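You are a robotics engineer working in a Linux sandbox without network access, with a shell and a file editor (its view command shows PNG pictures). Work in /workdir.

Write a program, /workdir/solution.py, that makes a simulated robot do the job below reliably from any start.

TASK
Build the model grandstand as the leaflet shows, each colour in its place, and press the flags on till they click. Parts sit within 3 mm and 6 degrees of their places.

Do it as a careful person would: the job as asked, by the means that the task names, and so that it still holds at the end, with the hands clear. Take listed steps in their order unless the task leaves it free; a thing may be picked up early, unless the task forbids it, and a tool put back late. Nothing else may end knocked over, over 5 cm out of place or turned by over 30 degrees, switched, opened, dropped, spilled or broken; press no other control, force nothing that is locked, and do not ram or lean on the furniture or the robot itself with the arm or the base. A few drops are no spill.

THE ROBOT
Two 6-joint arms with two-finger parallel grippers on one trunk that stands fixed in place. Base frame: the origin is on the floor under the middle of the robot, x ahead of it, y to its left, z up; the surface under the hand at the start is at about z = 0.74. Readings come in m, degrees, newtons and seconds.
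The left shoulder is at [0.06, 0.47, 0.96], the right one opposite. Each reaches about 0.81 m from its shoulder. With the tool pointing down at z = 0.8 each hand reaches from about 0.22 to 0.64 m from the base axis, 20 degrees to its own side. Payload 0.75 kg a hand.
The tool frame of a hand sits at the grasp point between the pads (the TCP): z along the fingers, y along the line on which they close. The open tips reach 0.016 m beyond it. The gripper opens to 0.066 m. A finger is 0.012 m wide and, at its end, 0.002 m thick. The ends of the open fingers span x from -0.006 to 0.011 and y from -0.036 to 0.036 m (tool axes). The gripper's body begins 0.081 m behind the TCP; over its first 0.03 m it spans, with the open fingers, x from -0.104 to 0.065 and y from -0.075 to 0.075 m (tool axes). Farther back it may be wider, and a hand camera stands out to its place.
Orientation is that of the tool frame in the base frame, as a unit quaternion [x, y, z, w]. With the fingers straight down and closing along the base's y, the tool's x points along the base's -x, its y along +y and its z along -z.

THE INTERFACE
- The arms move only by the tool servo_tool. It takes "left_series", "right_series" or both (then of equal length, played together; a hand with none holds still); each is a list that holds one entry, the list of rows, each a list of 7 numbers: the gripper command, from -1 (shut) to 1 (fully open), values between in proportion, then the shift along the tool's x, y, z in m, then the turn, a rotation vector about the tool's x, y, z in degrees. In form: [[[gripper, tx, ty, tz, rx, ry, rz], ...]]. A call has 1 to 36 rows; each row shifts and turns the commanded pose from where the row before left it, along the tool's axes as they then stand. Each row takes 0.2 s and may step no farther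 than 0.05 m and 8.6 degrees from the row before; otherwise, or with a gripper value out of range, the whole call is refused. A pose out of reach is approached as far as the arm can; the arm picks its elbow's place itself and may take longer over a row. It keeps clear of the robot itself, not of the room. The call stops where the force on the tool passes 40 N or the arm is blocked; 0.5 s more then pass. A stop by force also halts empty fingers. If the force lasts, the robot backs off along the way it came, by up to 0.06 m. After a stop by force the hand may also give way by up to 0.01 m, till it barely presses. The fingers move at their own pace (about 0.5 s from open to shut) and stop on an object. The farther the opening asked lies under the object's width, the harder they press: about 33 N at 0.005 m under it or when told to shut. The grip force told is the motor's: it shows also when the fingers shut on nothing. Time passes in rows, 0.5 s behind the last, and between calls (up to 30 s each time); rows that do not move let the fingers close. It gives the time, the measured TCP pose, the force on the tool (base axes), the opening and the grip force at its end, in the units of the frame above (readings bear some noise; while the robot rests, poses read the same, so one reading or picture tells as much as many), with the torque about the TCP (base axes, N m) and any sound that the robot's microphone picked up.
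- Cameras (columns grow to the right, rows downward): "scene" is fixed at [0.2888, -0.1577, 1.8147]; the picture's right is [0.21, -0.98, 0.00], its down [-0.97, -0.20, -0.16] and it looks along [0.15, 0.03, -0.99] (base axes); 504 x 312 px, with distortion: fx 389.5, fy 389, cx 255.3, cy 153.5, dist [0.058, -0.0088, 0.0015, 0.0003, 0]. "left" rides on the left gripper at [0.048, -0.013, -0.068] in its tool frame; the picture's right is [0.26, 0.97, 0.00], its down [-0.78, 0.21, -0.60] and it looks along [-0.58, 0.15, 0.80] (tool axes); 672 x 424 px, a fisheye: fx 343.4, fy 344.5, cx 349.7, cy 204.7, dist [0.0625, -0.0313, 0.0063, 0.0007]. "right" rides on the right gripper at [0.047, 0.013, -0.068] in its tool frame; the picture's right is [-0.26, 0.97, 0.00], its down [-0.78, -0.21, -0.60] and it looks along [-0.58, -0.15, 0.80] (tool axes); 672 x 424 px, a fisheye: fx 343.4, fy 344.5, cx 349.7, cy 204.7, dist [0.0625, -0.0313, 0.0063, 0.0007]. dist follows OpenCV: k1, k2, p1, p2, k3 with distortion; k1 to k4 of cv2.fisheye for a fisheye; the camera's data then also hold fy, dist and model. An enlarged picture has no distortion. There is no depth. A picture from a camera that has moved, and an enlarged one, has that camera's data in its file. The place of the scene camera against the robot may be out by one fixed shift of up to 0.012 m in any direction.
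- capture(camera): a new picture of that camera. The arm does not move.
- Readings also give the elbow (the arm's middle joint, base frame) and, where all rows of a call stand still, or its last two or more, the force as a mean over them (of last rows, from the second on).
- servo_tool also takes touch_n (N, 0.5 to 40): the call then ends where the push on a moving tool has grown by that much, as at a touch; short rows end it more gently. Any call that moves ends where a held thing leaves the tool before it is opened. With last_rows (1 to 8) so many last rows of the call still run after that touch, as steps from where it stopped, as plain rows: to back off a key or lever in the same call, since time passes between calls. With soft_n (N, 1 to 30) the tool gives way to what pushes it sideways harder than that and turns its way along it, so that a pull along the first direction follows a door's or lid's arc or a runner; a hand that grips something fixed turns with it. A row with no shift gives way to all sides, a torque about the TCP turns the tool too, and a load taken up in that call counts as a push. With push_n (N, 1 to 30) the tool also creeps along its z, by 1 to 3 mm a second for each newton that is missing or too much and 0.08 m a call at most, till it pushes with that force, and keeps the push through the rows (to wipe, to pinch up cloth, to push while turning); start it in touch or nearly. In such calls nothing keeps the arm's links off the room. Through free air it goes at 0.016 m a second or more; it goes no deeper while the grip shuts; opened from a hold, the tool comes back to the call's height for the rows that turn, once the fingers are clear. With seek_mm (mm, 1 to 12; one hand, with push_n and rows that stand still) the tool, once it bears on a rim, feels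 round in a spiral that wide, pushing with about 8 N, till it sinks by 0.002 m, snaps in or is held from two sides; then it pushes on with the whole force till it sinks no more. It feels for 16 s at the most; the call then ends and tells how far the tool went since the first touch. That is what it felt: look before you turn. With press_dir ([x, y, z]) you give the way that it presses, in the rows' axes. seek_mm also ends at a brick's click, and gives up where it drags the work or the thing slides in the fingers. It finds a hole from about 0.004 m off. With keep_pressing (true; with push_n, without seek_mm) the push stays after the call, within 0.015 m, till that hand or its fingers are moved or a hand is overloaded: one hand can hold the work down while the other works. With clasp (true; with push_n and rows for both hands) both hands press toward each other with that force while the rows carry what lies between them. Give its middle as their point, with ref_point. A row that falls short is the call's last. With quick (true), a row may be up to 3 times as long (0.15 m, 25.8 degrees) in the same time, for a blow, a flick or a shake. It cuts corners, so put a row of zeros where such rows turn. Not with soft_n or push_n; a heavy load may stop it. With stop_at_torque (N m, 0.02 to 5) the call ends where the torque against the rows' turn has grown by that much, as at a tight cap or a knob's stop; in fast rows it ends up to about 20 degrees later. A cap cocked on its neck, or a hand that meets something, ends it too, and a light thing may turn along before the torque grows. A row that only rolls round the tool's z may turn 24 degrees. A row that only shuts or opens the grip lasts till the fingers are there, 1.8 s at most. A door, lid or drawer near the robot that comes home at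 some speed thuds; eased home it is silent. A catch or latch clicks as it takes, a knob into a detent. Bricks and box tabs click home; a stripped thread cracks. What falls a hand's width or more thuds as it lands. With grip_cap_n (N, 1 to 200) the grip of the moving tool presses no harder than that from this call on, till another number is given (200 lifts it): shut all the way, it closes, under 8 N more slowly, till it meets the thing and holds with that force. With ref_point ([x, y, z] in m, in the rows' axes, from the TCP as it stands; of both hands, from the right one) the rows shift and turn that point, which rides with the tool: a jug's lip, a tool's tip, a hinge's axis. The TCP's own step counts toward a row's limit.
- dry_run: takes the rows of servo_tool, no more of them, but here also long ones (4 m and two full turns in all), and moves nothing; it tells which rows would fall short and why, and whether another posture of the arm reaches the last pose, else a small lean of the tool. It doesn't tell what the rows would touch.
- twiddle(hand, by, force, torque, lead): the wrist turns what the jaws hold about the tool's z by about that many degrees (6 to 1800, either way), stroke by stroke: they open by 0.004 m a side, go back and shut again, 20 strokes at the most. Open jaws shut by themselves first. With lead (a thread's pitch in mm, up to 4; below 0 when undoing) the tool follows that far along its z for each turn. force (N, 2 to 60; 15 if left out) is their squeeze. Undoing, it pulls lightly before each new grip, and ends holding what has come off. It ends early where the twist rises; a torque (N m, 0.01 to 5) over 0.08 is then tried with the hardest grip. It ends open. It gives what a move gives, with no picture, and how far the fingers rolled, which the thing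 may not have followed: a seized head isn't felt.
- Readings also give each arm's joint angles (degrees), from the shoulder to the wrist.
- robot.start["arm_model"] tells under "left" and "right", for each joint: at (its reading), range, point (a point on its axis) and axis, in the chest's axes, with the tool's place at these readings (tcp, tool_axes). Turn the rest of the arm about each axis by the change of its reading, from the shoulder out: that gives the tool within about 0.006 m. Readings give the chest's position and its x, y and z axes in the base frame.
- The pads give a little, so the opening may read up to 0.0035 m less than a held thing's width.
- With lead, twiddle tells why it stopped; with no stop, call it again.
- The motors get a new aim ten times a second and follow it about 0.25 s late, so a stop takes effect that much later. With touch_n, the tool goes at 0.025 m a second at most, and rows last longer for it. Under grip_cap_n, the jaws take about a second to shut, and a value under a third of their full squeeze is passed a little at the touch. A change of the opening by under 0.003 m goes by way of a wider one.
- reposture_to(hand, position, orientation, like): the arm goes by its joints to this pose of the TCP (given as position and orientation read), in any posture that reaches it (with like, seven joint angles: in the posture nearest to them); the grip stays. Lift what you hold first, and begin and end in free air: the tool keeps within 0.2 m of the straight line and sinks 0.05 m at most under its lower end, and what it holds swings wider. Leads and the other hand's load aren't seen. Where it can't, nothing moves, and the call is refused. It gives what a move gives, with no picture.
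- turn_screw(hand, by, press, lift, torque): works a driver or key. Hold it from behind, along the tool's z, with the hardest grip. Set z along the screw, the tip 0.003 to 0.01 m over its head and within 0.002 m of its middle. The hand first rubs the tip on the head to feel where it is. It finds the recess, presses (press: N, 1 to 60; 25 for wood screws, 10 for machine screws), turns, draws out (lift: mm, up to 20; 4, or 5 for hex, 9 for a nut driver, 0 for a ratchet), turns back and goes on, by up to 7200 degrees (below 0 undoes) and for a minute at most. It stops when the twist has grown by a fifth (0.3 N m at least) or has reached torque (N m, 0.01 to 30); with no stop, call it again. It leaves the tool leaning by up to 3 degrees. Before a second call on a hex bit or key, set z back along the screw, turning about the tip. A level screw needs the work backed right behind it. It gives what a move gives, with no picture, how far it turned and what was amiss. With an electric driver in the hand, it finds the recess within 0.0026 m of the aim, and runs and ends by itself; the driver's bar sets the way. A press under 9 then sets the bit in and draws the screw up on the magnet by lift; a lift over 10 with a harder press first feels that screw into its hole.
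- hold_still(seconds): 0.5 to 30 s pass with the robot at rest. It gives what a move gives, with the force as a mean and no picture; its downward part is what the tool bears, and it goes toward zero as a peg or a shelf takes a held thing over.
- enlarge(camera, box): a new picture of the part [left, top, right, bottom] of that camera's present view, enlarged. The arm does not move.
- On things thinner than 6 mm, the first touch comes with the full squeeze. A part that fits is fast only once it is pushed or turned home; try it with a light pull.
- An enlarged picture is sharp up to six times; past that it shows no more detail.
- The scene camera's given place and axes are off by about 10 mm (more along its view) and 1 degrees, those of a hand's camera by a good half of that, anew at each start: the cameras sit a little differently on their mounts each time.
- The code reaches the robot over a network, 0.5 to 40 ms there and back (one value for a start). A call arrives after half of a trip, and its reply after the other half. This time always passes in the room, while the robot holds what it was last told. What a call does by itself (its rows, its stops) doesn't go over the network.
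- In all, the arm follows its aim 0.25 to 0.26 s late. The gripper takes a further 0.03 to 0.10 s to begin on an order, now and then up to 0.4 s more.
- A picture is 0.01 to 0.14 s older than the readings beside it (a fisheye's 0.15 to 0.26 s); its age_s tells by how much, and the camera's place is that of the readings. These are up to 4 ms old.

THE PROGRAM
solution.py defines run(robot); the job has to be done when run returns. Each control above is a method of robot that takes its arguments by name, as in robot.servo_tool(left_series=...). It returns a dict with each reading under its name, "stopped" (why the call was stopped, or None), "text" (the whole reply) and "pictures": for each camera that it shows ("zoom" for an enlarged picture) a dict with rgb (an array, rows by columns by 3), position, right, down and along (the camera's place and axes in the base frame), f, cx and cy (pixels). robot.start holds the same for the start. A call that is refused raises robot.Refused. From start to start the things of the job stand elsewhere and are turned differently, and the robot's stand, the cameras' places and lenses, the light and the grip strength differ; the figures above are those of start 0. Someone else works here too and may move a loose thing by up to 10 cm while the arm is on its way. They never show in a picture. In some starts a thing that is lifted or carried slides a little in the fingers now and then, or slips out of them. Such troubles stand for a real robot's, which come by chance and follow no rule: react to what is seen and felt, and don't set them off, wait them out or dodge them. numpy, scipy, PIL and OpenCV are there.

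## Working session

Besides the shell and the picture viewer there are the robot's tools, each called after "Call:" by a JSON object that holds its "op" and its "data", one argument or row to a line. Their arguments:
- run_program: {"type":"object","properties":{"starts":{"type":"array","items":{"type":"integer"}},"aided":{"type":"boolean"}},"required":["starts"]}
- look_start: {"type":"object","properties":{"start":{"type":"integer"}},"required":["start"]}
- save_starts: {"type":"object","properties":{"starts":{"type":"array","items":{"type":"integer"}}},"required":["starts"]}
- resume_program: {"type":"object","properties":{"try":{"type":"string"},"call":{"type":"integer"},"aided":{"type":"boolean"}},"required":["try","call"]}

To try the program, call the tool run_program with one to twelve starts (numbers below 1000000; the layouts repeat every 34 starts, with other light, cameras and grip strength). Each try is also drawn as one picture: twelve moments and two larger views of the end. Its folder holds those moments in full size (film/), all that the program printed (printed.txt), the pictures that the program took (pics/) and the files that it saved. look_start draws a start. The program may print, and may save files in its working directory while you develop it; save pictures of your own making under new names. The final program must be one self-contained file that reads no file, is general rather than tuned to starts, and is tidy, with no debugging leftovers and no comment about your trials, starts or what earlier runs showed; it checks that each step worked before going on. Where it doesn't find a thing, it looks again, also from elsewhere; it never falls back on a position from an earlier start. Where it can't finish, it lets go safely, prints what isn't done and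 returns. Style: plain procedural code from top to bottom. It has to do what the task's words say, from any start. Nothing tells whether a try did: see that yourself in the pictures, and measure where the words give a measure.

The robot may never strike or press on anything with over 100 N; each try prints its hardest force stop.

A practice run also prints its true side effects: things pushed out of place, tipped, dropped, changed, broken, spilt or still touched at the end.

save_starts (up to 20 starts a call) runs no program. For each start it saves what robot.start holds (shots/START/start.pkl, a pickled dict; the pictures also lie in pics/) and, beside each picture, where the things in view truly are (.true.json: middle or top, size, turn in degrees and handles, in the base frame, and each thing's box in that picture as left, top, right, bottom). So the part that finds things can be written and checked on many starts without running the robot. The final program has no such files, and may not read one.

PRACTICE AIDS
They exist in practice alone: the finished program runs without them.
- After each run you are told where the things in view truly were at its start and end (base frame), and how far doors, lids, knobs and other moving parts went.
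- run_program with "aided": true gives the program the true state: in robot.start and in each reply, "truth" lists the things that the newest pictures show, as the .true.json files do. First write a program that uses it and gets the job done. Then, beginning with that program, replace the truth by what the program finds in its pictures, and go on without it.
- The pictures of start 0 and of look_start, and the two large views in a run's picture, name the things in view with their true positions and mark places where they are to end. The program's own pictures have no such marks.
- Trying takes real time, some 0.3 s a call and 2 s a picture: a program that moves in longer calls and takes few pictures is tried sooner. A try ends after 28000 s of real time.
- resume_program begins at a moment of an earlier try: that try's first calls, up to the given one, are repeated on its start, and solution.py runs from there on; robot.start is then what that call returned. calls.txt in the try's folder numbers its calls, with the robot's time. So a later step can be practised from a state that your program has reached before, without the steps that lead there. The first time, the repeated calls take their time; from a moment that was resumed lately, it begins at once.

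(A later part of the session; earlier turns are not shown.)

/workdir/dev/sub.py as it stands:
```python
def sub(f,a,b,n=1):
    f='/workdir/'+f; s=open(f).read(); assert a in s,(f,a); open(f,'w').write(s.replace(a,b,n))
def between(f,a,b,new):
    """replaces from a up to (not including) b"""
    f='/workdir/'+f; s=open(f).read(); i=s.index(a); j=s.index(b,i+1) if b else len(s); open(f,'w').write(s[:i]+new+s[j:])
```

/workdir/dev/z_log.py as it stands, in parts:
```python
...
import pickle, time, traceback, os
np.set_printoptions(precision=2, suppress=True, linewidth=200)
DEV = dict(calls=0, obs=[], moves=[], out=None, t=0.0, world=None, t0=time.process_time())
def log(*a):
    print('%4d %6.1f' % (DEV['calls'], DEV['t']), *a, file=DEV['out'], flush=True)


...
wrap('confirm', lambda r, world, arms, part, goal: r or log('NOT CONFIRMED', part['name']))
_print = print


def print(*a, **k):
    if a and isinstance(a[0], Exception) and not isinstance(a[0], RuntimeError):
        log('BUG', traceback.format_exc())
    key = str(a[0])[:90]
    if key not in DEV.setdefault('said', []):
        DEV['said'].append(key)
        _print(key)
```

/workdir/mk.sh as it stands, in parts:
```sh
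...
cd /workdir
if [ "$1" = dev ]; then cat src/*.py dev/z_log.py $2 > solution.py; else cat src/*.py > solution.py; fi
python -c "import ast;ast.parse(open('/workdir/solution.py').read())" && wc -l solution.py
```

Call:
{"op": "run_program", "data": {
  "starts": [0,3,4,13,14,6]
}}

```text
start 0: the program ran to its end; ended at 1432 s after 921 calls; force stops 0; side effects: none; picture: runs/024_start0/film.png
truly, at the start (base frame, m): stepped frame middle [0.595, -0.255, 0.78], turned -90.0 degrees; stepped frame middle [0.595, -0.307, 0.78], turned -90.0 degrees; stepped frame middle [0.595, -0.359, 0.78], turned -90.0 degrees; seat row middle [0.416, 0.205, 0.755], turned -90.0 degrees; spectator figure middle [0.394, -0.055, 0.76], turned 94.0 degrees; seat row middle [0.362, 0.205, 0.755], turned -90.0 degrees; spectator figure middle [0.479, -0.543, 0.754], turned 61.0 degrees; seat row middle [0.47, 0.205, 0.755], turned -90.0 degrees; spectator figure middle [0.464, -0.247, 0.76], turned -173.0 degrees; wall panel middle [0.5, -0.365, 0.796], turned -90.0 degrees; advert board middle [0.438, -0.43, 0.762], turned -90.0 degrees; advert board middle [0.438, -0.295, 0.762], turned -90.0 degrees; roof post middle [0.565, -0.42, 0.806], turned -90.0 degrees; roof post middle [0.565, -0.472, 0.806], turned -90.0 degrees; roof post middle [0.62, -0.42, 0.806], turned -90.0 degrees; roof post middle [0.62, -0.472, 0.806], turned -90.0 degrees
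truly, at the end (base frame, m): stepped frame middle [0.521, 0.006, 0.786], turned -90.0 degrees; stepped frame middle [0.521, -0.074, 0.786], turned -90.0 degrees; stepped frame middle [0.521, -0.154, 0.786], turned -90.0 degrees; seat row middle [0.496, -0.074, 0.789], turned -90.0 degrees; spectator figure middle [0.493, -0.114, 0.803], turned -90.0 degrees; seat row middle [0.522, -0.074, 0.806], turned -90.0 degrees; spectator figure middle [0.519, -0.034, 0.82], turned -90.0 degrees; seat row middle [0.548, -0.074, 0.823], turned -90.0 degrees; spectator figure middle [0.544, -0.095, 0.837], turned -90.0 degrees; wall panel middle [0.574, -0.074, 0.802], turned -90.0 degrees; advert board middle [0.468, -0.023, 0.768], turned -90.0 degrees; advert board middle [0.468, -0.125, 0.768], turned -90.0 degrees; roof post middle [0.574, 0.039, 0.812], turned 90.0 degrees; roof post middle [0.574, -0.187, 0.812], turned 0.0 degrees; roof post middle [0.468, 0.039, 0.812], turned 0.0 degrees; roof post middle [0.468, -0.187, 0.812], turned -90.0 degrees
676 1036.2
 677 1042.8
 678 1042.8
 679 1044.3
 680 1045.4
 681 1046.5
 682 1048.9
 683 1048.9
 684 1050.2
 685 1051.3
 686 1052.4
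 687 1053.5
 688 1054.7
 689 1055.8
 690 1057.0
 691 1058.1
 692 1059.0
 693 1061.1
 694 1061.1
 695 1067.3
 696 1073.7
 698 1073.7
 699 1076.4
 700 1078.3
 702 1078.3
 703 1080.4
 704 1082.5
 706 1082.5
 707 1084.7
 709 1084.7
 710 1086.3
 711 1087.4
 712 1088.5
 713 1089.6
 714 1090.8
 715 1091.7
 716 1094.1
 718 1094.1
 719 1102.2
 720 1107.0
 721 1107.0
 722 1108.2
 723 1109.4
 724 1112.1
 725 1112.1
 726 1113.4
 727 1114.3
 728 1116.5
 729 1116.5
 730 1120.7
 731 1127.5
 733 1127.5
 734 1130.5
 735 1132.9
 737 1132.9
 738 1135.1
 739 1138.1
 741 1138.1
 742 1141.3
 744 1141.3
 745 1143.6
 747 1143.6
 748 1145.1
 749 1146.2
 750 1147.3
 751 1148.5
 752 1149.6
 753 1150.7
 754 1151.9
 755 1153.0
 756 1154.1
 757 1155.1
 758 1157.8
 760 1157.8
 762 1170.1
 763 1175.1
 764 1176.0
 766 1176.0
 767 1178.7
 768 1182.1
 770 1182.1
 771 1187.7
 772 1188.6
 774 1197.3
 775 1197.3
 776 1198.8
 777 1201.0
 778 1201.0
 779 1202.3
 780 1203.2
 781 1205.3
 782 1205.3
 783 1211.0
 784 1215.7
 786 1215.7
 787 1217.2
 788 1219.3
 790 1219.3
 791 1221.7
 793 1221.7
 794 1223.4
 796 1223.4
 797 1224.8
 798 1226.2
 799 1228.3
 801 1228.3
 802 1235.2
 803 1236.2
 805 1246.5
 806 1246.5
 807 1246.5
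 808 1248.2
 809 1249.4
 810 1250.5
 811 1251.6
 812 1254.9
 813 1254.9
 814 1256.2
 815 1257.4
 816 1258.5
 817 1259.4
 818 1261.6
 819 1261.6
 821 1274.0
 822 1279.3
 823 1280.2
 825 1280.2
 826 1282.4
 827 1285.0
 829 1285.0
 830 1286.8
 831 1289.6
 833 1289.6
 834 1293.1
 836 1293.1
 837 1296.7
 839 1296.7
 840 1300.8
 842 1300.8
 843 1303.2
 844 1304.5
 845 1306.5
 847 1306.5
 848 1308.5
 849 1310.6
 851 1310.6
 852 1313.5
 854 1313.5
 855 1317.5
 857 1317.5
 858 1319.6
 860 1319.6
 861 1321.4
 862 1322.4
 863 1325.5
 865 1325.5
 866 1331.0
 867 1338.8
 868 1338.8
 869 1338.8
the right flag is no longer where it was
 870 1342.8
 871 1346.6
 872 1347.9
 873 1347.9
 874 1347.9
 875 1352.3
 876 1352.3
 877 1352.3
 878 1356.3
 880 1365.4
 881 1365.4
 882 1365.4
 883 1366.9
 884 1368.1
 885 1371.2
 886 1371.2
 887 1372.5
 888 1373.6
 889 1374.7
 890 1375.9
 891 1377.0
 892 1377.9
 893 1380.0
 894 1380.0
 895 1385.5
 896 1390.7
 898 1390.7
 899 1392.9
 900 1395.0
 902 1395.0
 903 1396.8
 904 1399.7
 906 1399.7
 907 1401.7
 909 1401.7
 910 1403.3
 911 1404.2
 912 1407.2
 914 1407.2
 915 1411.8
 916 1417.8
 917 1418.7
 919 1418.7
 920 1427.5
 921 1432.1

start 3: the program ran to its end; ended at 1395 s after 841 calls; force stops 0; side effects: none; picture: runs/024_start3/film.png
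truly, at the start (base frame, m): stepped frame middle [0.545, -0.255, 0.78], turned -90.0 degrees; stepped frame middle [0.545, -0.307, 0.78], turned -90.0 degrees; stepped frame middle [0.545, -0.359, 0.78], turned -90.0 degrees; seat row middle [0.35, 0.23, 0.755], turned 85.0 degrees; spectator figure middle [0.476, -0.562, 0.754], turned 177.0 degrees; seat row middle [0.268, 0.252, 0.753], turned 89.0 degrees; spectator figure middle [0.352, -0.225, 0.76], turned 158.0 degrees; seat row middle [0.42, 0.205, 0.755], turned -90.0 degrees; spectator figure middle [0.284, -0.407, 0.76], turned -29.0 degrees; wall panel middle [0.45, -0.365, 0.796], turned -90.0 degrees; advert board middle [0.388, -0.43, 0.762], turned -90.0 degrees; advert board middle [0.388, -0.295, 0.762], turned -90.0 degrees; roof post middle [0.515, -0.42, 0.806], turned -90.0 degrees; roof post middle [0.515, -0.472, 0.806], turned -90.0 degrees; roof post middle [0.57, -0.42, 0.806], turned -90.0 degrees; roof post middle [0.57, -0.472, 0.806], turned -90.0 degrees
truly, at the end (base frame, m): stepped frame middle [0.471, 0.006, 0.786], turned -90.0 degrees; stepped frame middle [0.471, -0.075, 0.786], turned -90.0 degrees; stepped frame middle [0.471, -0.155, 0.786], turned -90.0 degrees; seat row middle [0.446, -0.075, 0.789], turned -90.0 degrees; spectator figure middle [0.442, -0.114, 0.803], turned -90.0 degrees; seat row middle [0.472, -0.074, 0.806], turned -90.0 degrees; seat row middle [0.498, -0.075, 0.823], turned -90.0 degrees; wall panel middle [0.525, -0.075, 0.802], turned -90.0 degrees; advert board middle [0.418, -0.023, 0.768], turned -90.0 degrees; advert board middle [0.418, -0.125, 0.768], turned -90.0 degrees; roof post middle [0.524, 0.038, 0.812], turned 90.0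 degrees; roof post middle [0.523, -0.188, 0.812], turned 0.0 degrees; roof post middle [0.418, 0.039, 0.812], turned 90.0 degrees; roof post middle [0.417, -0.187, 0.812], turned 180.0 degrees; grandstand roof middle [0.471, -0.075, 0.877], turned -90.0 degrees; chequered flag middle [0.471, -0.004, 0.895], turned -90.0 degrees
7.3
 601  994.4
 602  995.4
 603 1001.3
 604 1001.3
 605 1002.8
 606 1005.2
 607 1005.2
 608 1006.5
 609 1007.4
 610 1009.5
 611 1009.5
 612 1015.7
 613 1020.9
 615 1020.9
 616 1023.8
 617 1026.0
 619 1026.0
 620 1027.9
 621 1029.8
 623 1029.8
 624 1032.3
 626 1032.3
 627 1034.1
 628 1035.2
 629 1036.2
 630 1038.5
 632 1038.5
 633 1045.6
 634 1049.6
 635 1049.6
 636 1051.1
 637 1052.2
 638 1055.0
 639 1055.0
 640 1056.3
 641 1057.4
 642 1058.3
 643 1060.5
 644 1060.5
 645 1067.1
 646 1073.7
 648 1073.7
 649 1076.8
 650 1078.9
 652 1078.9
 653 1081.4
 655 1081.4
 656 1084.4
 658 1084.4
 659 1086.7
 661 1086.7
 662 1088.2
 663 1089.1
 664 1091.9
 666 1091.9
 667 1096.5
 668 1099.5
 669 1100.6
 671 1100.6
 672 1108.5
 673 1110.9
 675 1110.9
 676 1113.6
 677 1117.4
 679 1117.4
 680 1123.0
 681 1124.0
 682 1130.8
 683 1130.8
 684 1132.1
 685 1134.6
 686 1134.6
 687 1136.0
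 688 1137.1
 689 1138.0
 690 1140.2
 691 1140.2
 692 1146.0
 693 1150.5
 695 1150.5
 696 1152.1
 697 1154.1
 699 1154.1
 700 1155.4
 701 1157.6
 703 1157.6
 704 1159.2
 706 1159.2
 707 1160.6
 708 1161.6
 709 1164.2
 711 1164.2
 712 1172.5
 713 1173.4
 714 1179.5
 715 1179.5
 716 1179.5
 717 1180.8
 718 1184.0
 719 1184.0
 720 1185.3
 721 1186.4
 722 1187.3
 723 1189.5
 724 1189.5
 725 1199.2
 726 1199.2
 727 1201.1
 728 1201.1
 729 1203.2
 730 1204.3
 731 1205.3
 732 1208.5
 733 1214.0
 734 1215.3
 735 1221.5
 736 1221.5
 737 1221.5
 738 1222.9
 739 1224.0
 740 1226.6
 741 1226.6
 742 1227.9
 743 1229.0
 744 1229.9
 745 1232.1
 746 1232.1
 747 1236.9
 748 1242.4
 749 1243.4
 751 1243.4
 752 1245.1
 753 1247.1
 755 1247.1
 756 1249.8
 758 1249.8
 759 1251.7
 761 1251.7
 762 1253.3
 763 1254.2
 764 1257.0
 766 1257.0
 767 1262.5
 768 1267.5
 769 1271.3
 770 1272.2
 771 1272.2
 772 1272.2
 773 1276.6
 774 1276.6
 775 1276.6
 776 1281.9
 777 1281.9
 778 1281.9
 779 1290.6
 780 1290.6
 781 1290.6
 782 1297.8
 783 1297.8
 784 1302.3
 785 1302.3
 786 1306.5
 787 1306.5
 788 1306.5
 789 1312.0
 790 1313.0
 791 1316.1
 792 1316.1
 793 1316.1
 794 1317.5
 795 1318.7
 796 1321.8
 797 1321.8
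 798 1323.1
 799 1324.2
 800 1325.3
 801 1326.5
 802 1327.4
 803 1329.5
 804 1329.5
 805 1337.5
 806 1343.8
 808 1343.8
 809 1345.5
 810 1347.7
 812 1347.7
 813 1349.6
 814 1351.7
 816 1351.7
 817 1355.2
 819 1355.2
 820 1357.3
 822 1357.3
 823 1359.4
 825 1359.4
 826 1361.0
 827 1361.9
 828 1365.1
 830 1365.1
 831 1368.7
 832 1376.5
 833 1377.5
 835 1377.5
 836 1382.4
 837 1384.8
 839 1384.8
 840 1391.2
 841 1394.7

start 4: the program ran to its end; ended at 1499 s after 926 calls; force stops 0; side effects: none; picture: runs/024_start4/film.png
truly, at the start (base frame, m): stepped frame middle [0.545, -0.305, 0.78], turned -90.0 degrees; stepped frame middle [0.545, -0.357, 0.78], turned -90.0 degrees; stepped frame middle [0.545, -0.409, 0.78], turned -90.0 degrees; seat row middle [0.365, 0.215, 0.755], turned -83.0 degrees; spectator figure middle [0.254, -0.472, 0.749], turned 98.0 degrees; seat row middle [0.273, 0.094, 0.755], turned 84.0 degrees; seat row middle [0.424, 0.121, 0.755], turned 88.0 degrees; spectator figure middle [0.302, -0.079, 0.76], turned 43.0 degrees; wall panel middle [0.45, -0.415, 0.796], turned -90.0 degrees; advert board middle [0.388, -0.48, 0.762], turned -90.0 degrees; advert board middle [0.388, -0.345, 0.762], turned -90.0 degrees; roof post middle [0.515, -0.47, 0.806], turned -90.0 degrees; roof post middle [0.515, -0.522, 0.806], turned -90.0 degrees; roof post middle [0.57, -0.47, 0.806], turned -90.0 degrees; roof post middle [0.57, -0.522, 0.806], turned -90.0 degrees; grandstand roof middle [0.528, 0.155, 0.759], turned -90.0 degrees
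truly, at the end (base frame, m): stepped frame middle [0.471, -0.044, 0.786], turned -90.0 degrees; stepped frame middle [0.471, -0.124, 0.786], turned -90.0 degrees; stepped frame middle [0.471, -0.204, 0.786], turned -90.0 degrees; seat row middle [0.446, -0.124, 0.789], turned -90.0 degrees; spectator figure middle [0.443, -0.164, 0.803], turned -90.0 degrees; seat row middle [0.471, -0.124, 0.806], turned -90.0 degrees; spectator figure middle [0.469, -0.084, 0.82], turned -90.0 degrees; seat row middle [0.497, -0.124, 0.823], turned -90.0 degrees; spectator figure middle [0.494, -0.144, 0.837], turned -90.0 degrees; wall panel middle [0.524, -0.125, 0.802], turned -90.0 degrees; advert board middle [0.418, -0.073, 0.768], turned -90.0 degrees; advert board middle [0.418, -0.175, 0.768], turned -90.0 degrees; roof post middle [0.524, -0.012, 0.812], turned 90.0 degrees; roof post middle [0.524, -0.238, 0.812], turned 0.0 degrees; roof post middle [0.418, -0.011, 0.812], turned 90.0 degrees; roof post middle [0.418, -0.238, 0.812], turned 180.0 degrees
6.4
 676 1086.4
 677 1087.9
 678 1088.9
 679 1091.0
 681 1091.0
 682 1097.7
 683 1103.3
 684 1103.3
 685 1104.8
 686 1107.5
 687 1107.5
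 688 1108.8
 689 1109.8
 690 1111.9
 691 1111.9
 693 1124.0
 694 1128.8
 696 1128.8
 697 1131.8
 698 1134.6
 700 1134.6
 701 1137.5
 703 1137.5
 704 1140.4
 706 1140.4
 707 1142.8
 709 1142.8
 710 1144.3
 711 1145.4
 712 1146.5
 713 1147.6
 714 1148.7
 715 1149.7
 716 1152.4
 718 1152.4
 719 1158.3
 720 1164.5
 721 1165.5
 723 1165.5
 724 1174.3
 725 1175.2
 726 1181.0
 727 1181.0
 728 1182.5
 729 1183.6
 730 1184.7
 731 1185.8
 732 1187.9
 733 1187.9
 734 1189.2
 735 1190.3
 736 1191.5
 737 1192.6
 738 1193.5
 739 1195.6
 740 1195.6
 741 1202.2
 742 1207.9
 744 1207.9
 745 1210.8
 746 1213.5
 748 1213.5
 749 1216.2
 751 1216.2
 752 1219.0
 754 1219.0
 755 1221.4
 757 1221.4
 758 1223.0
 759 1224.1
 760 1225.2
 761 1226.3
 762 1227.5
 763 1228.6
 764 1229.7
 765 1230.8
 766 1231.9
 767 1232.9
 768 1235.2
 770 1235.2
 771 1243.4
 772 1247.3
 773 1247.3
 774 1248.6
 775 1249.7
 776 1252.5
 777 1252.5
 778 1253.7
 779 1254.8
 780 1255.8
 781 1257.9
 782 1257.9
 783 1264.5
 784 1270.3
 786 1270.3
 787 1273.0
 788 1275.7
 790 1275.7
 791 1277.5
 792 1279.8
 794 1279.8
 795 1282.2
 797 1282.2
 798 1283.7
 799 1284.6
 800 1287.3
 802 1287.3
 803 1291.0
 804 1294.5
 805 1295.4
 807 1295.4
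 808 1300.8
 809 1303.8
 811 1303.8
 812 1306.8
 813 1311.7
 815 1311.7
 816 1317.0
 817 1317.9
 818 1321.9
 819 1321.9
 820 1323.4
 821 1325.5
 822 1325.5
 823 1326.8
 824 1327.7
 825 1329.8
 826 1329.8
 827 1335.9
 828 1340.0
 830 1340.0
 831 1341.7
 832 1344.3
 834 1344.3
 835 1346.4
 836 1348.9
 838 1348.9
 839 1350.5
 841 1350.5
 842 1351.9
 843 1352.9
 844 1355.0
 846 1355.0
 847 1362.2
 848 1363.1
 849 1367.3
 850 1367.3
 851 1367.3
 852 1368.7
 853 1371.8
 854 1371.8
 855 1373.1
 856 1374.3
 857 1375.4
 858 1376.5
 859 1377.4
 860 1379.5
 861 1379.5
 862 1387.7
 863 1392.9
 864 1393.8
 866 1393.8
 867 1395.6
 868 1397.3
 870 1397.3
 871 1399.2
 872 1401.3
 874 1401.3
 875 1404.4
 877 1404.4
 878 1406.5
 880 1406.5
 881 1408.3
 882 1409.2
 883 1412.4
 885 1412.4
 886 1417.9
 888 1426.5
 889 1426.5
 890 1426.5
 891 1428.0
 892 1430.9
 893 1430.9
 894 1432.2
 895 1433.1
 896 1435.2
 897 1435.2
 899 1444.3
 900 1451.1
 902 1451.1
 903 1453.0
 904 1455.4
 906 1455.4
 907 1457.2
 908 1459.3
 910 1459.3
 911 1461.4
 913 1461.4
 914 1463.0
 915 1464.0
 916 1466.9
 918 1466.9
 919 1472.5
 920 1480.7
 921 1481.6
 923 1481.6
 924 1489.7
 926 1499.0

start 13: the program ran to its end; ended at 1560 s after 950 calls; force stops 0; side effects: none; picture: runs/024_start13/film.png
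truly, at the start (base frame, m): stepped frame middle [0.595, -0.255, 0.78], turned -90.0 degrees; stepped frame middle [0.595, -0.307, 0.78], turned -90.0 degrees; stepped frame middle [0.595, -0.359, 0.78], turned -90.0 degrees; seat row middle [0.416, 0.205, 0.755], turned -90.0 degrees; spectator figure middle [0.333, -0.337, 0.76], turned 33.0 degrees; seat row middle [0.347, -0.055, 0.755], turned -89.0 degrees; spectator figure middle [0.403, -0.191, 0.76], turned -72.0 degrees; seat row middle [0.47, 0.205, 0.755], turned -90.0 degrees; spectator figure middle [0.676, -0.404, 0.747], turned 116.0 degrees; wall panel middle [0.5, -0.365, 0.796], turned -90.0 degrees; advert board middle [0.438, -0.43, 0.762], turned -90.0 degrees; advert board middle [0.438, -0.295, 0.762], turned -90.0 degrees; roof post middle [0.565, -0.42, 0.806], turned -90.0 degrees; roof post middle [0.565, -0.472, 0.806], turned -90.0 degrees; roof post middle [0.62, -0.42, 0.806], turned -90.0 degrees; roof post middle [0.62, -0.472, 0.806], turned -90.0 degrees
truly, at the end (base frame, m): stepped frame middle [0.52, 0.005, 0.786], turned -90.0 degrees; stepped frame middle [0.52, -0.075, 0.786], turned -90.0 degrees; stepped frame middle [0.521, -0.155, 0.786], turned -90.0 degrees; seat row middle [0.495, -0.075, 0.789], turned -90.0 degrees; spectator figure middle [0.492, -0.115, 0.803], turned -90.0 degrees; seat row middle [0.521, -0.075, 0.806], turned -90.0 degrees; spectator figure middle [0.518, -0.035, 0.82], turned -90.0 degrees; seat row middle [0.547, -0.075, 0.823], turned -90.0 degrees; spectator figure middle [0.544, -0.095, 0.837], turned -89.0 degrees; wall panel middle [0.574, -0.075, 0.802], turned -90.0 degrees; advert board middle [0.468, -0.024, 0.768],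 turned -90.0 degrees; advert board middle [0.468, -0.126, 0.768], turned -90.0 degrees; roof post middle [0.573, 0.038, 0.812], turned 91.0 degrees; roof post middle [0.574, -0.188, 0.812], turned 1.0 degrees; roof post middle [0.467, 0.038, 0.812], turned 0.0 degrees; roof post middle [0.468, -0.188, 0.812], turned -89.0 degrees

 720 1180.0
 721 1180.0
 722 1181.5
 723 1182.7
 724 1184.6
 725 1184.6
 726 1185.9
 727 1186.9
 728 1188.8
 729 1188.8
 731 1200.7
 732 1200.7
 733 1202.4
 734 1202.4
 735 1204.4
 736 1205.5
 737 1206.5
 738 1208.6
 739 1211.1
 740 1216.6
 741 1216.6
 742 1216.6
 743 1218.0
 744 1220.0
 745 1220.0
 746 1221.3
 747 1222.2
 748 1224.1
 749 1224.1
 751 1233.6
 752 1239.2
 754 1239.2
 755 1241.0
 756 1243.2
 758 1243.2
 759 1245.0
 760 1247.1
 762 1247.1
 763 1249.0
 765 1249.0
 766 1250.6
 767 1251.6
 768 1253.7
 770 1253.7
 771 1261.8
 772 1264.6
 773 1266.4
 775 1266.4
 776 1274.3
 777 1275.2
 778 1281.0
 779 1281.0
 780 1282.3
 781 1283.5
 782 1286.0
 783 1286.0
 784 1287.3
 785 1288.5
 786 1289.4
 787 1291.5
 788 1291.5
 789 1297.3
 790 1300.9
 792 1300.9
 793 1302.6
 794 1305.0
 796 1305.0
 797 1306.8
 798 1308.9
 800 1308.9
 801 1310.6
 803 1310.6
 804 1312.0
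 805 1313.0
 806 1315.6
 808 1315.6
 809 1322.3
 810 1323.3
 811 1328.1
 812 1328.1
 813 1328.1
 814 1329.7
 815 1330.8
 816 1334.0
 817 1334.0
 818 1335.3
 819 1336.4
 820 1337.5
 821 1338.7
 822 1339.8
 823 1340.9
 824 1342.1
 825 1343.2
the fingers don't get to the left flag
 826 1344.3
 827 1347.5
 828 1358.2
 829 1358.2
 830 1358.2
 831 1359.7
 832 1362.6
 833 1362.6
 834 1363.9
 835 1365.1
 836 1366.0
 837 1368.1
 838 1368.1
 839 1375.2
 840 1375.2
 841 1379.1
 842 1379.1
 843 1381.1
 844 1382.3
 845 1383.9
 846 1387.0
 847 1392.6
 848 1393.8
 849 1400.2
 850 1400.2
 851 1400.2
 852 1402.0
 853 1403.1
 854 1404.3
 855 1405.4
 856 1406.5
 857 1407.7
 858 1409.8
 859 1409.8
 860 1411.1
 861 1412.3
 862 1413.4
 863 1414.5
 864 1415.7
 865 1416.6
 866 1418.8
 867 1418.8
 868 1423.9
 869 1429.0
 870 1430.7
 872 1430.7
 873 1432.3
 874 1434.4
 876 1434.4
 877 1436.1
 878 1438.4
 880 1438.4
 881 1440.1
 883 1440.1
 884 1441.6
 885 1442.6
 886 1444.7
 888 1444.7
 889 1451.7
 890 1453.2
 891 1458.0
 892 1458.0
 893 1458.0
 894 1459.5
 895 1462.3
 896 1462.3
 897 1463.6
 898 1464.7
 899 1465.7
 900 1467.8
 901 1467.8
 903 1478.8
 904 1478.8
 905 1480.5
 906 1480.5
 907 1482.6
 908 1483.7
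 909 1485.5
 910 1488.5
 911 1492.0
 912 1492.0
 913 1492.0
 914 1493.5
 915 1494.6
 916 1497.7
 917 1497.7
 918 1499.0
 919 1500.0
 920 1502.1
 921 1502.1
 922 1506.7
 923 1512.3
 924 1513.2
 926 1513.2
 927 1515.2
 928 1517.3
 930 1517.3
 931 1519.2
 932 1521.6
 934 1521.6
 935 1524.5
 937 1524.5
 938 1526.2
 939 1528.0
 940 1531.1
 942 1531.1
 943 1535.0
 944 1542.8
 945 1543.7
 947 1543.7
 948 1551.2
 950 1560.3

start 14: the program ran to its end; ended at 2298 s after 1351 calls; force stops 0; side effects: none; picture: runs/024_start14/film.png
truly, at the start (base frame, m): stepped frame middle [0.595, -0.205, 0.78], turned -90.0 degrees; stepped frame middle [0.595, -0.257, 0.78], turned -90.0 degrees; stepped frame middle [0.595, -0.309, 0.78], turned -90.0 degrees; seat row middle [0.417, 0.222, 0.755], turned -87.0 degrees; spectator figure middle [0.307, -0.239, 0.754], turned -69.0 degrees; seat row middle [0.362, 0.255, 0.755], turned -90.0 degrees; spectator figure middle [0.342, -0.519, 0.754], turned 115.0 degrees; seat row middle [0.47, 0.255, 0.755], turned -90.0 degrees; spectator figure middle [0.665, -0.406, 0.757], turned 124.0 degrees; wall panel middle [0.5, -0.315, 0.796], turned -90.0 degrees; advert board middle [0.438, -0.38, 0.762], turned -90.0 degrees; advert board middle [0.438, -0.245, 0.762], turned -90.0 degrees; roof post middle [0.565, -0.37, 0.806], turned -90.0 degrees; roof post middle [0.565, -0.422, 0.806], turned -90.0 degrees; roof post middle [0.62, -0.37, 0.806], turned -90.0 degrees; roof post middle [0.62, -0.422, 0.806], turned -90.0 degrees
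truly, at the end (base frame, m): stepped frame middle [0.405, 0.06, 0.762], turned -178.0 degrees; stepped frame middle [0.596, -0.252, 0.78], turned -90.0 degrees; stepped frame middle [0.407, 0.078, 0.749], turned -5.0 degrees; seat row middle [0.417, 0.222, 0.755], turned -88.0 degrees; spectator figure middle [0.307, -0.239, 0.754], turned -69.0 degrees; seat row middle [0.362, 0.255, 0.755], turned -90.0 degrees; spectator figure middle [0.342, -0.519, 0.754], turned 115.0 degrees; seat row middle [0.47, 0.255, 0.755], turned -90.0 degrees; spectator figure middle [0.666, -0.406, 0.757], turned 124.0 degrees; wall panel middle [0.548, -0.039, 0.802], turned -91.0 degrees; advert board middle [0.442, 0.012, 0.768], turned -90.0 degrees; advert board middle [0.356, 0.078, 0.762], turned -90.0 degrees; roof post middle [0.565, -0.37, 0.806], turned -90.0 degrees; roof post middle [0.565, -0.422, 0.806], turned -90.0 degrees; roof post middle [0.62, -0.37, 0.806], turned -90.0 degrees; roof post middle [0.62, -0.422, 0.806], turned -90.0 degrees
 1958.2
1142 1960.3
1143 1960.3
1144 1961.6
1145 1962.7
1146 1963.8
1147 1965.0
1148 1966.1
1149 1967.1
the fingers missed the green board
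1150 1968.2
1151 1969.8
1152 1971.9
1153 1976.7
1154 1980.4
1155 1982.2
1156 1982.2
1157 1982.2
1158 1986.9
1159 1986.9
1160 1986.9
1161 1992.6
1162 1992.6
1163 1992.6
1164 2002.1
1165 2002.1
1166 2002.1
1167 2009.1
1168 2010.1
1169 2010.1
1170 2010.1
1171 2010.1
1172 2010.1
1173 2010.1
1174 2017.9
1175 2017.9
1176 2021.8
1177 2022.7
1178 2027.6
1179 2027.6
1180 2029.2
1181 2030.3
1182 2032.3
1183 2032.3
1184 2033.5
1185 2034.4
1186 2036.6
1187 2036.6
1188 2041.3
1189 2042.3
1190 2049.0
1191 2049.0
1192 2050.5
1193 2051.6
1194 2053.5
1195 2053.5
1196 2054.8
1197 2055.9
1198 2057.0
1199 2057.9
1200 2059.1
1201 2060.0
1202 2061.9
1203 2066.3
1204 2066.3
1205 2070.8
1206 2077.2
1207 2079.0
1209 2079.0
1210 2081.6
1211 2083.9
1213 2083.9
1214 2086.9
1216 2086.9
1217 2089.6
1219 2089.6
1220 2092.4
1222 2092.4
1223 2095.3
1225 2095.3
1226 2097.4
1227 2098.8
1228 2101.5
1230 2101.5
1231 2104.2
1233 2104.2
1234 2107.0
1236 2107.0
1237 2110.0
1239 2110.0
1240 2112.7
1242 2112.7
1243 2114.8
1244 2115.8
1245 2121.7
1246 2123.5
1247 2129.7
1249 2129.7
1250 2132.3
1251 2134.7
1253 2134.7
1254 2136.6
1255 2138.8
1257 2138.8
1258 2141.3
1260 2141.3
1261 2144.3
1263 2144.3
1264 2147.1
1266 2147.1
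1267 2149.2
1268 2150.6
1269 2152.5
1271 2152.5
1272 2155.5
1274 2155.5
1275 2158.3
1277 2158.3
1278 2161.0
1280 2161.0
1281 2163.9
1283 2163.9
1284 2166.1
1285 2167.1
1286 2172.9
1287 2176.9
1288 2178.8
1289 2179.9
1290 2180.9
1291 2183.0
1292 2188.8
1293 2192.7
1294 2192.7
1295 2192.7
1296 2197.3
1297 2197.3
1298 2197.3
1299 2203.6
1300 2203.6
1301 2203.6
1302 2213.4
1303 2213.4
1304 2213.4
1305 2221.2
1306 2222.1
1307 2222.1
1308 2222.1
1309 2222.1
1310 2222.1
1311 2222.1
1312 2229.6
1313 2229.6
1314 2229.6
1315 2229.6
1316 2234.5
1317 2234.5
1318 2237.8
1319 2237.8
1320 2242.5
1321 2242.5
1322 2242.5
1323 2247.7
1324 2247.7
1325 2247.7
1326 2247.7
1327 2254.2
1328 2254.2
1329 2254.2
1330 2261.6
1331 2261.6
1332 2261.6
1333 2265.2
1334 2265.2
1335 2265.2
1336 2272.2
1337 2272.2
1338 2272.2
1339 2272.2
1340 2278.6
1341 2278.6
1342 2282.3
1343 2282.3
1344 2282.3
1345 2288.5
1346 2288.5
1347 2293.9
1348 2293.9
1349 2293.9
1350 2298.2
1351 2298.2
ot"].enlarge(camera=arm["name"], box=frame)["pictures"]["zoom"]
          ~~~~~~~~~~~~~~~~~~~~~~^^^^^^^^^^^^^^^^^^^^^^^^^^^^^^^
  File "solution.py", line 2320, in call
    raise Cap()
<run_path>.Cap

start 6: the program ran to its end; ended at 1885 s after 1050 calls; force stops 0; side effects: none; picture: runs/024_start6/film.png
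truly, at the start (base frame, m): stepped frame middle [0.595, -0.305, 0.78], turned -90.0 degrees; stepped frame middle [0.595, -0.357, 0.78], turned -90.0 degrees; stepped frame middle [0.595, -0.409, 0.78], turned -90.0 degrees; seat row middle [0.416, 0.155, 0.755], turned -90.0 degrees; spectator figure middle [0.345, -0.291, 0.76], turned -132.0 degrees; seat row middle [0.362, 0.155, 0.755], turned -90.0 degrees; spectator figure middle [0.501, -0.648, 0.754], turned 38.0 degrees; seat row middle [0.469, 0.198, 0.755], turned 88.0 degrees; spectator figure middle [0.405, -0.224, 0.76], turned -103.0 degrees; wall panel middle [0.5, -0.415, 0.796], turned -90.0 degrees; advert board middle [0.438, -0.48, 0.762], turned -90.0 degrees; advert board middle [0.438, -0.345, 0.762], turned -90.0 degrees; roof post middle [0.565, -0.47, 0.806], turned -90.0 degrees; roof post middle [0.565, -0.522, 0.806], turned -90.0 degrees; roof post middle [0.62, -0.47, 0.806], turned -90.0 degrees; roof post middle [0.62, -0.522, 0.806], turned -90.0 degrees
truly, at the end (base frame, m): stepped frame middle [0.52, -0.045, 0.786], turned -90.0 degrees; stepped frame middle [0.52, -0.125, 0.786], turned -90.0 degrees; stepped frame middle [0.52, -0.205, 0.786], turned -90.0 degrees; seat row middle [0.495, -0.124, 0.789], turned -90.0 degrees; spectator figure middle [0.492, -0.164, 0.803], turned -90.0 degrees; seat row middle [0.521, -0.124, 0.806], turned -90.0 degrees; spectator figure middle [0.517, -0.084, 0.82], turned -90.0 degrees; seat row middle [0.546, -0.125, 0.823], turned -90.0 degrees; spectator figure middle [0.544, -0.145, 0.837], turned -90.0 degrees; wall panel middle [0.573, -0.125, 0.802], turned -90.0 degrees; advert board middle [0.467, -0.074, 0.768],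 turned -90.0 degrees; advert board middle [0.467, -0.176, 0.768], turned -90.0 degrees; roof post middle [0.573, -0.012, 0.812], turned 0.0 degrees; roof post middle [0.573, -0.238, 0.812], turned 0.0 degrees; roof post middle [0.467, -0.011, 0.812], turned 0.0 degrees; roof post middle [0.467, -0.238, 0.812], turned -90.0 degrees
1405.1
 836 1412.3
 837 1413.2
 838 1413.2
 839 1417.3
 840 1417.3
 841 1420.8
 842 1420.8
 843 1423.7
 844 1423.7
 845 1427.5
 846 1427.5
 847 1431.4
 848 1431.4
 849 1435.2
 850 1435.2
 851 1440.5
 852 1440.5
 853 1440.5
 854 1440.5
 855 1440.5
 856 1447.5
 857 1447.5
 858 1451.4
 859 1451.4
 861 1467.4
 862 1467.4
 863 1467.4
 864 1467.4
 865 1467.4
 866 1472.3
 867 1472.3
 868 1480.4
 869 1480.4
 870 1488.0
 871 1488.0
 872 1491.9
 873 1491.9
 874 1496.6
 875 1496.6
 876 1496.6
 877 1501.0
 878 1501.0
 879 1501.0
 880 1507.0
 881 1507.0
 882 1507.0
 883 1516.0
 884 1516.0
 885 1516.0
 886 1522.9
 887 1522.9
 888 1522.9
 889 1527.3
 890 1527.3
 891 1527.3
 892 1533.3
 893 1533.3
 894 1533.3
 895 1542.6
 896 1542.6
 897 1542.6
 898 1550.3
 899 1550.3
 900 1550.3
 901 1555.4
 902 1555.4
 903 1555.4
 904 1562.5
 905 1562.5
 906 1562.5
 907 1571.1
 908 1571.1
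 909 1571.1
the right flag is not to be seen
 910 1580.7
 911 1588.3
 912 1591.3
 913 1591.3
 914 1595.7
 915 1595.7
 916 1595.7
 917 1599.6
 918 1599.6
 919 1602.5
 920 1602.5
 921 1608.3
 922 1608.3
 923 1612.2
 924 1612.2
 925 1615.9
 926 1615.9
 927 1621.0
 928 1621.0
 929 1621.0
 930 1621.0
 931 1621.0
 932 1627.7
 933 1627.7
 934 1632.8
 935 1632.8
 937 1648.8
 938 1648.8
 939 1648.8
 940 1648.8
 941 1648.8
 942 1653.2
 943 1653.2
 945 1663.8
 946 1663.8
 947 1671.4
 948 1671.4
 949 1675.7
 950 1675.7
 951 1681.2
 952 1681.2
 953 1681.2
 954 1686.4
 955 1686.4
 956 1686.4
 957 1692.3
 958 1692.3
 959 1692.3
 960 1701.4
 961 1701.4
 962 1701.4
 963 1711.3
 964 1711.3
 965 1711.3
 966 1715.8
 967 1715.8
 968 1715.8
 969 1721.8
 970 1721.8
 971 1721.8
 972 1730.6
 973 1730.6
 974 1730.6
 975 1737.1
 976 1737.1
 977 1737.1
 978 1741.4
 979 1741.4
 980 1741.4
 981 1747.2
 982 1747.2
 983 1747.2
 984 1755.9
 985 1755.9
 986 1755.9
 987 1765.6
 988 1768.8
 989 1773.7
 990 1773.7
 991 1773.7
 992 1778.8
 993 1778.8
 994 1778.8
 995 1783.0
 996 1786.1
 997 1786.1
 998 1786.1
 999 1787.5
1000 1789.6
1001 1789.6
1002 1790.8
1003 1791.9
1004 1792.9
1005 1795.0
1006 1795.0
1007 1803.9
1008 1803.9
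1009 1805.8
1010 1805.8
1011 1807.7
1012 1808.9
1013 1809.8
1014 1811.9
1015 1817.9
1016 1817.9
1017 1817.9
1018 1819.2
1019 1822.2
1020 1822.2
1021 1823.2
1022 1825.3
1023 1825.3
1025 1838.3
1026 1844.7
1028 1844.7
1029 1846.4
1030 1848.3
1032 1848.3
1033 1850.8
1035 1850.8
1036 1852.9
1038 1852.9
1039 1854.5
1040 1855.5
1041 1858.6
1043 1858.6
1044 1862.6
1045 1870.9
1046 1871.8
1048 1871.8
1049 1880.3
1050 1884.6
```

```bash
cd /workdir; python - <<'E'
exec(open('/workdir/dev/sub.py').read())
sub('dev/z_log.py',"    print('%4d %6.1f' % (DEV['calls'], DEV['t']), *a,","    _print('%4d %6.1f' % (DEV['calls'], DEV['t']), *a,")
sub('dev/z_log.py',"_print = print\n","")
sub('dev/z_log.py',"np.set_printoptions","_print = print\nnp.set_printoptions")
E
for s in 0 3 4 13 14 6; do echo == $s; grep -B1 -v '^ *[0-9]* *[0-9.]*$' runs/024_start$s/printed.txt | grep -v '^--' | paste - - | cut -c1-110 | head -14; done
```

```text
== 0
 869 1338.8	the right flag is no longer where it was
== 3
== 4
 223  351.6	the right arm was stopped: stopped in row 9 (right hand): the held thing left the tool; th
 346  576.4	the fingers don't get to the yellow figure
== 13
 402  634.5	no hand can move the front right post on
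 825 1343.2	the fingers don't get to the left flag
== 14
 103  184.6	the left frame doesn't sit right
 155  256.5	the left frame doesn't go in
 212  337.7	the fingers missed the left frame
 344  565.5	the left frame is not to be seen
 426  707.1	the middle frame doesn't go in
 609 1006.4	the middle frame is not to be seen
 636 1071.9	no hand can bring the middle frame to its place
 789 1376.0	the right frame is not to be seen
1076 1852.8	the green board doesn't go in
1149 1967.1	the fingers missed the green board
1351 2298.2	ot"].enlarge(camera=arm["name"], box=frame)["pictures"]["zoom"]
          ~~~~~~~~~~~~~~~~~~~~~~^^^^^^^^^^^^^^^^^^^^^^^^^^^^^^^	  File "solution.py", line 2320, in call
    raise Cap()	<run_path>.Cap
== 6
 208  343.9	the red row has shifted in the fingers
 909 1571.1	the right flag is not to be seen
```

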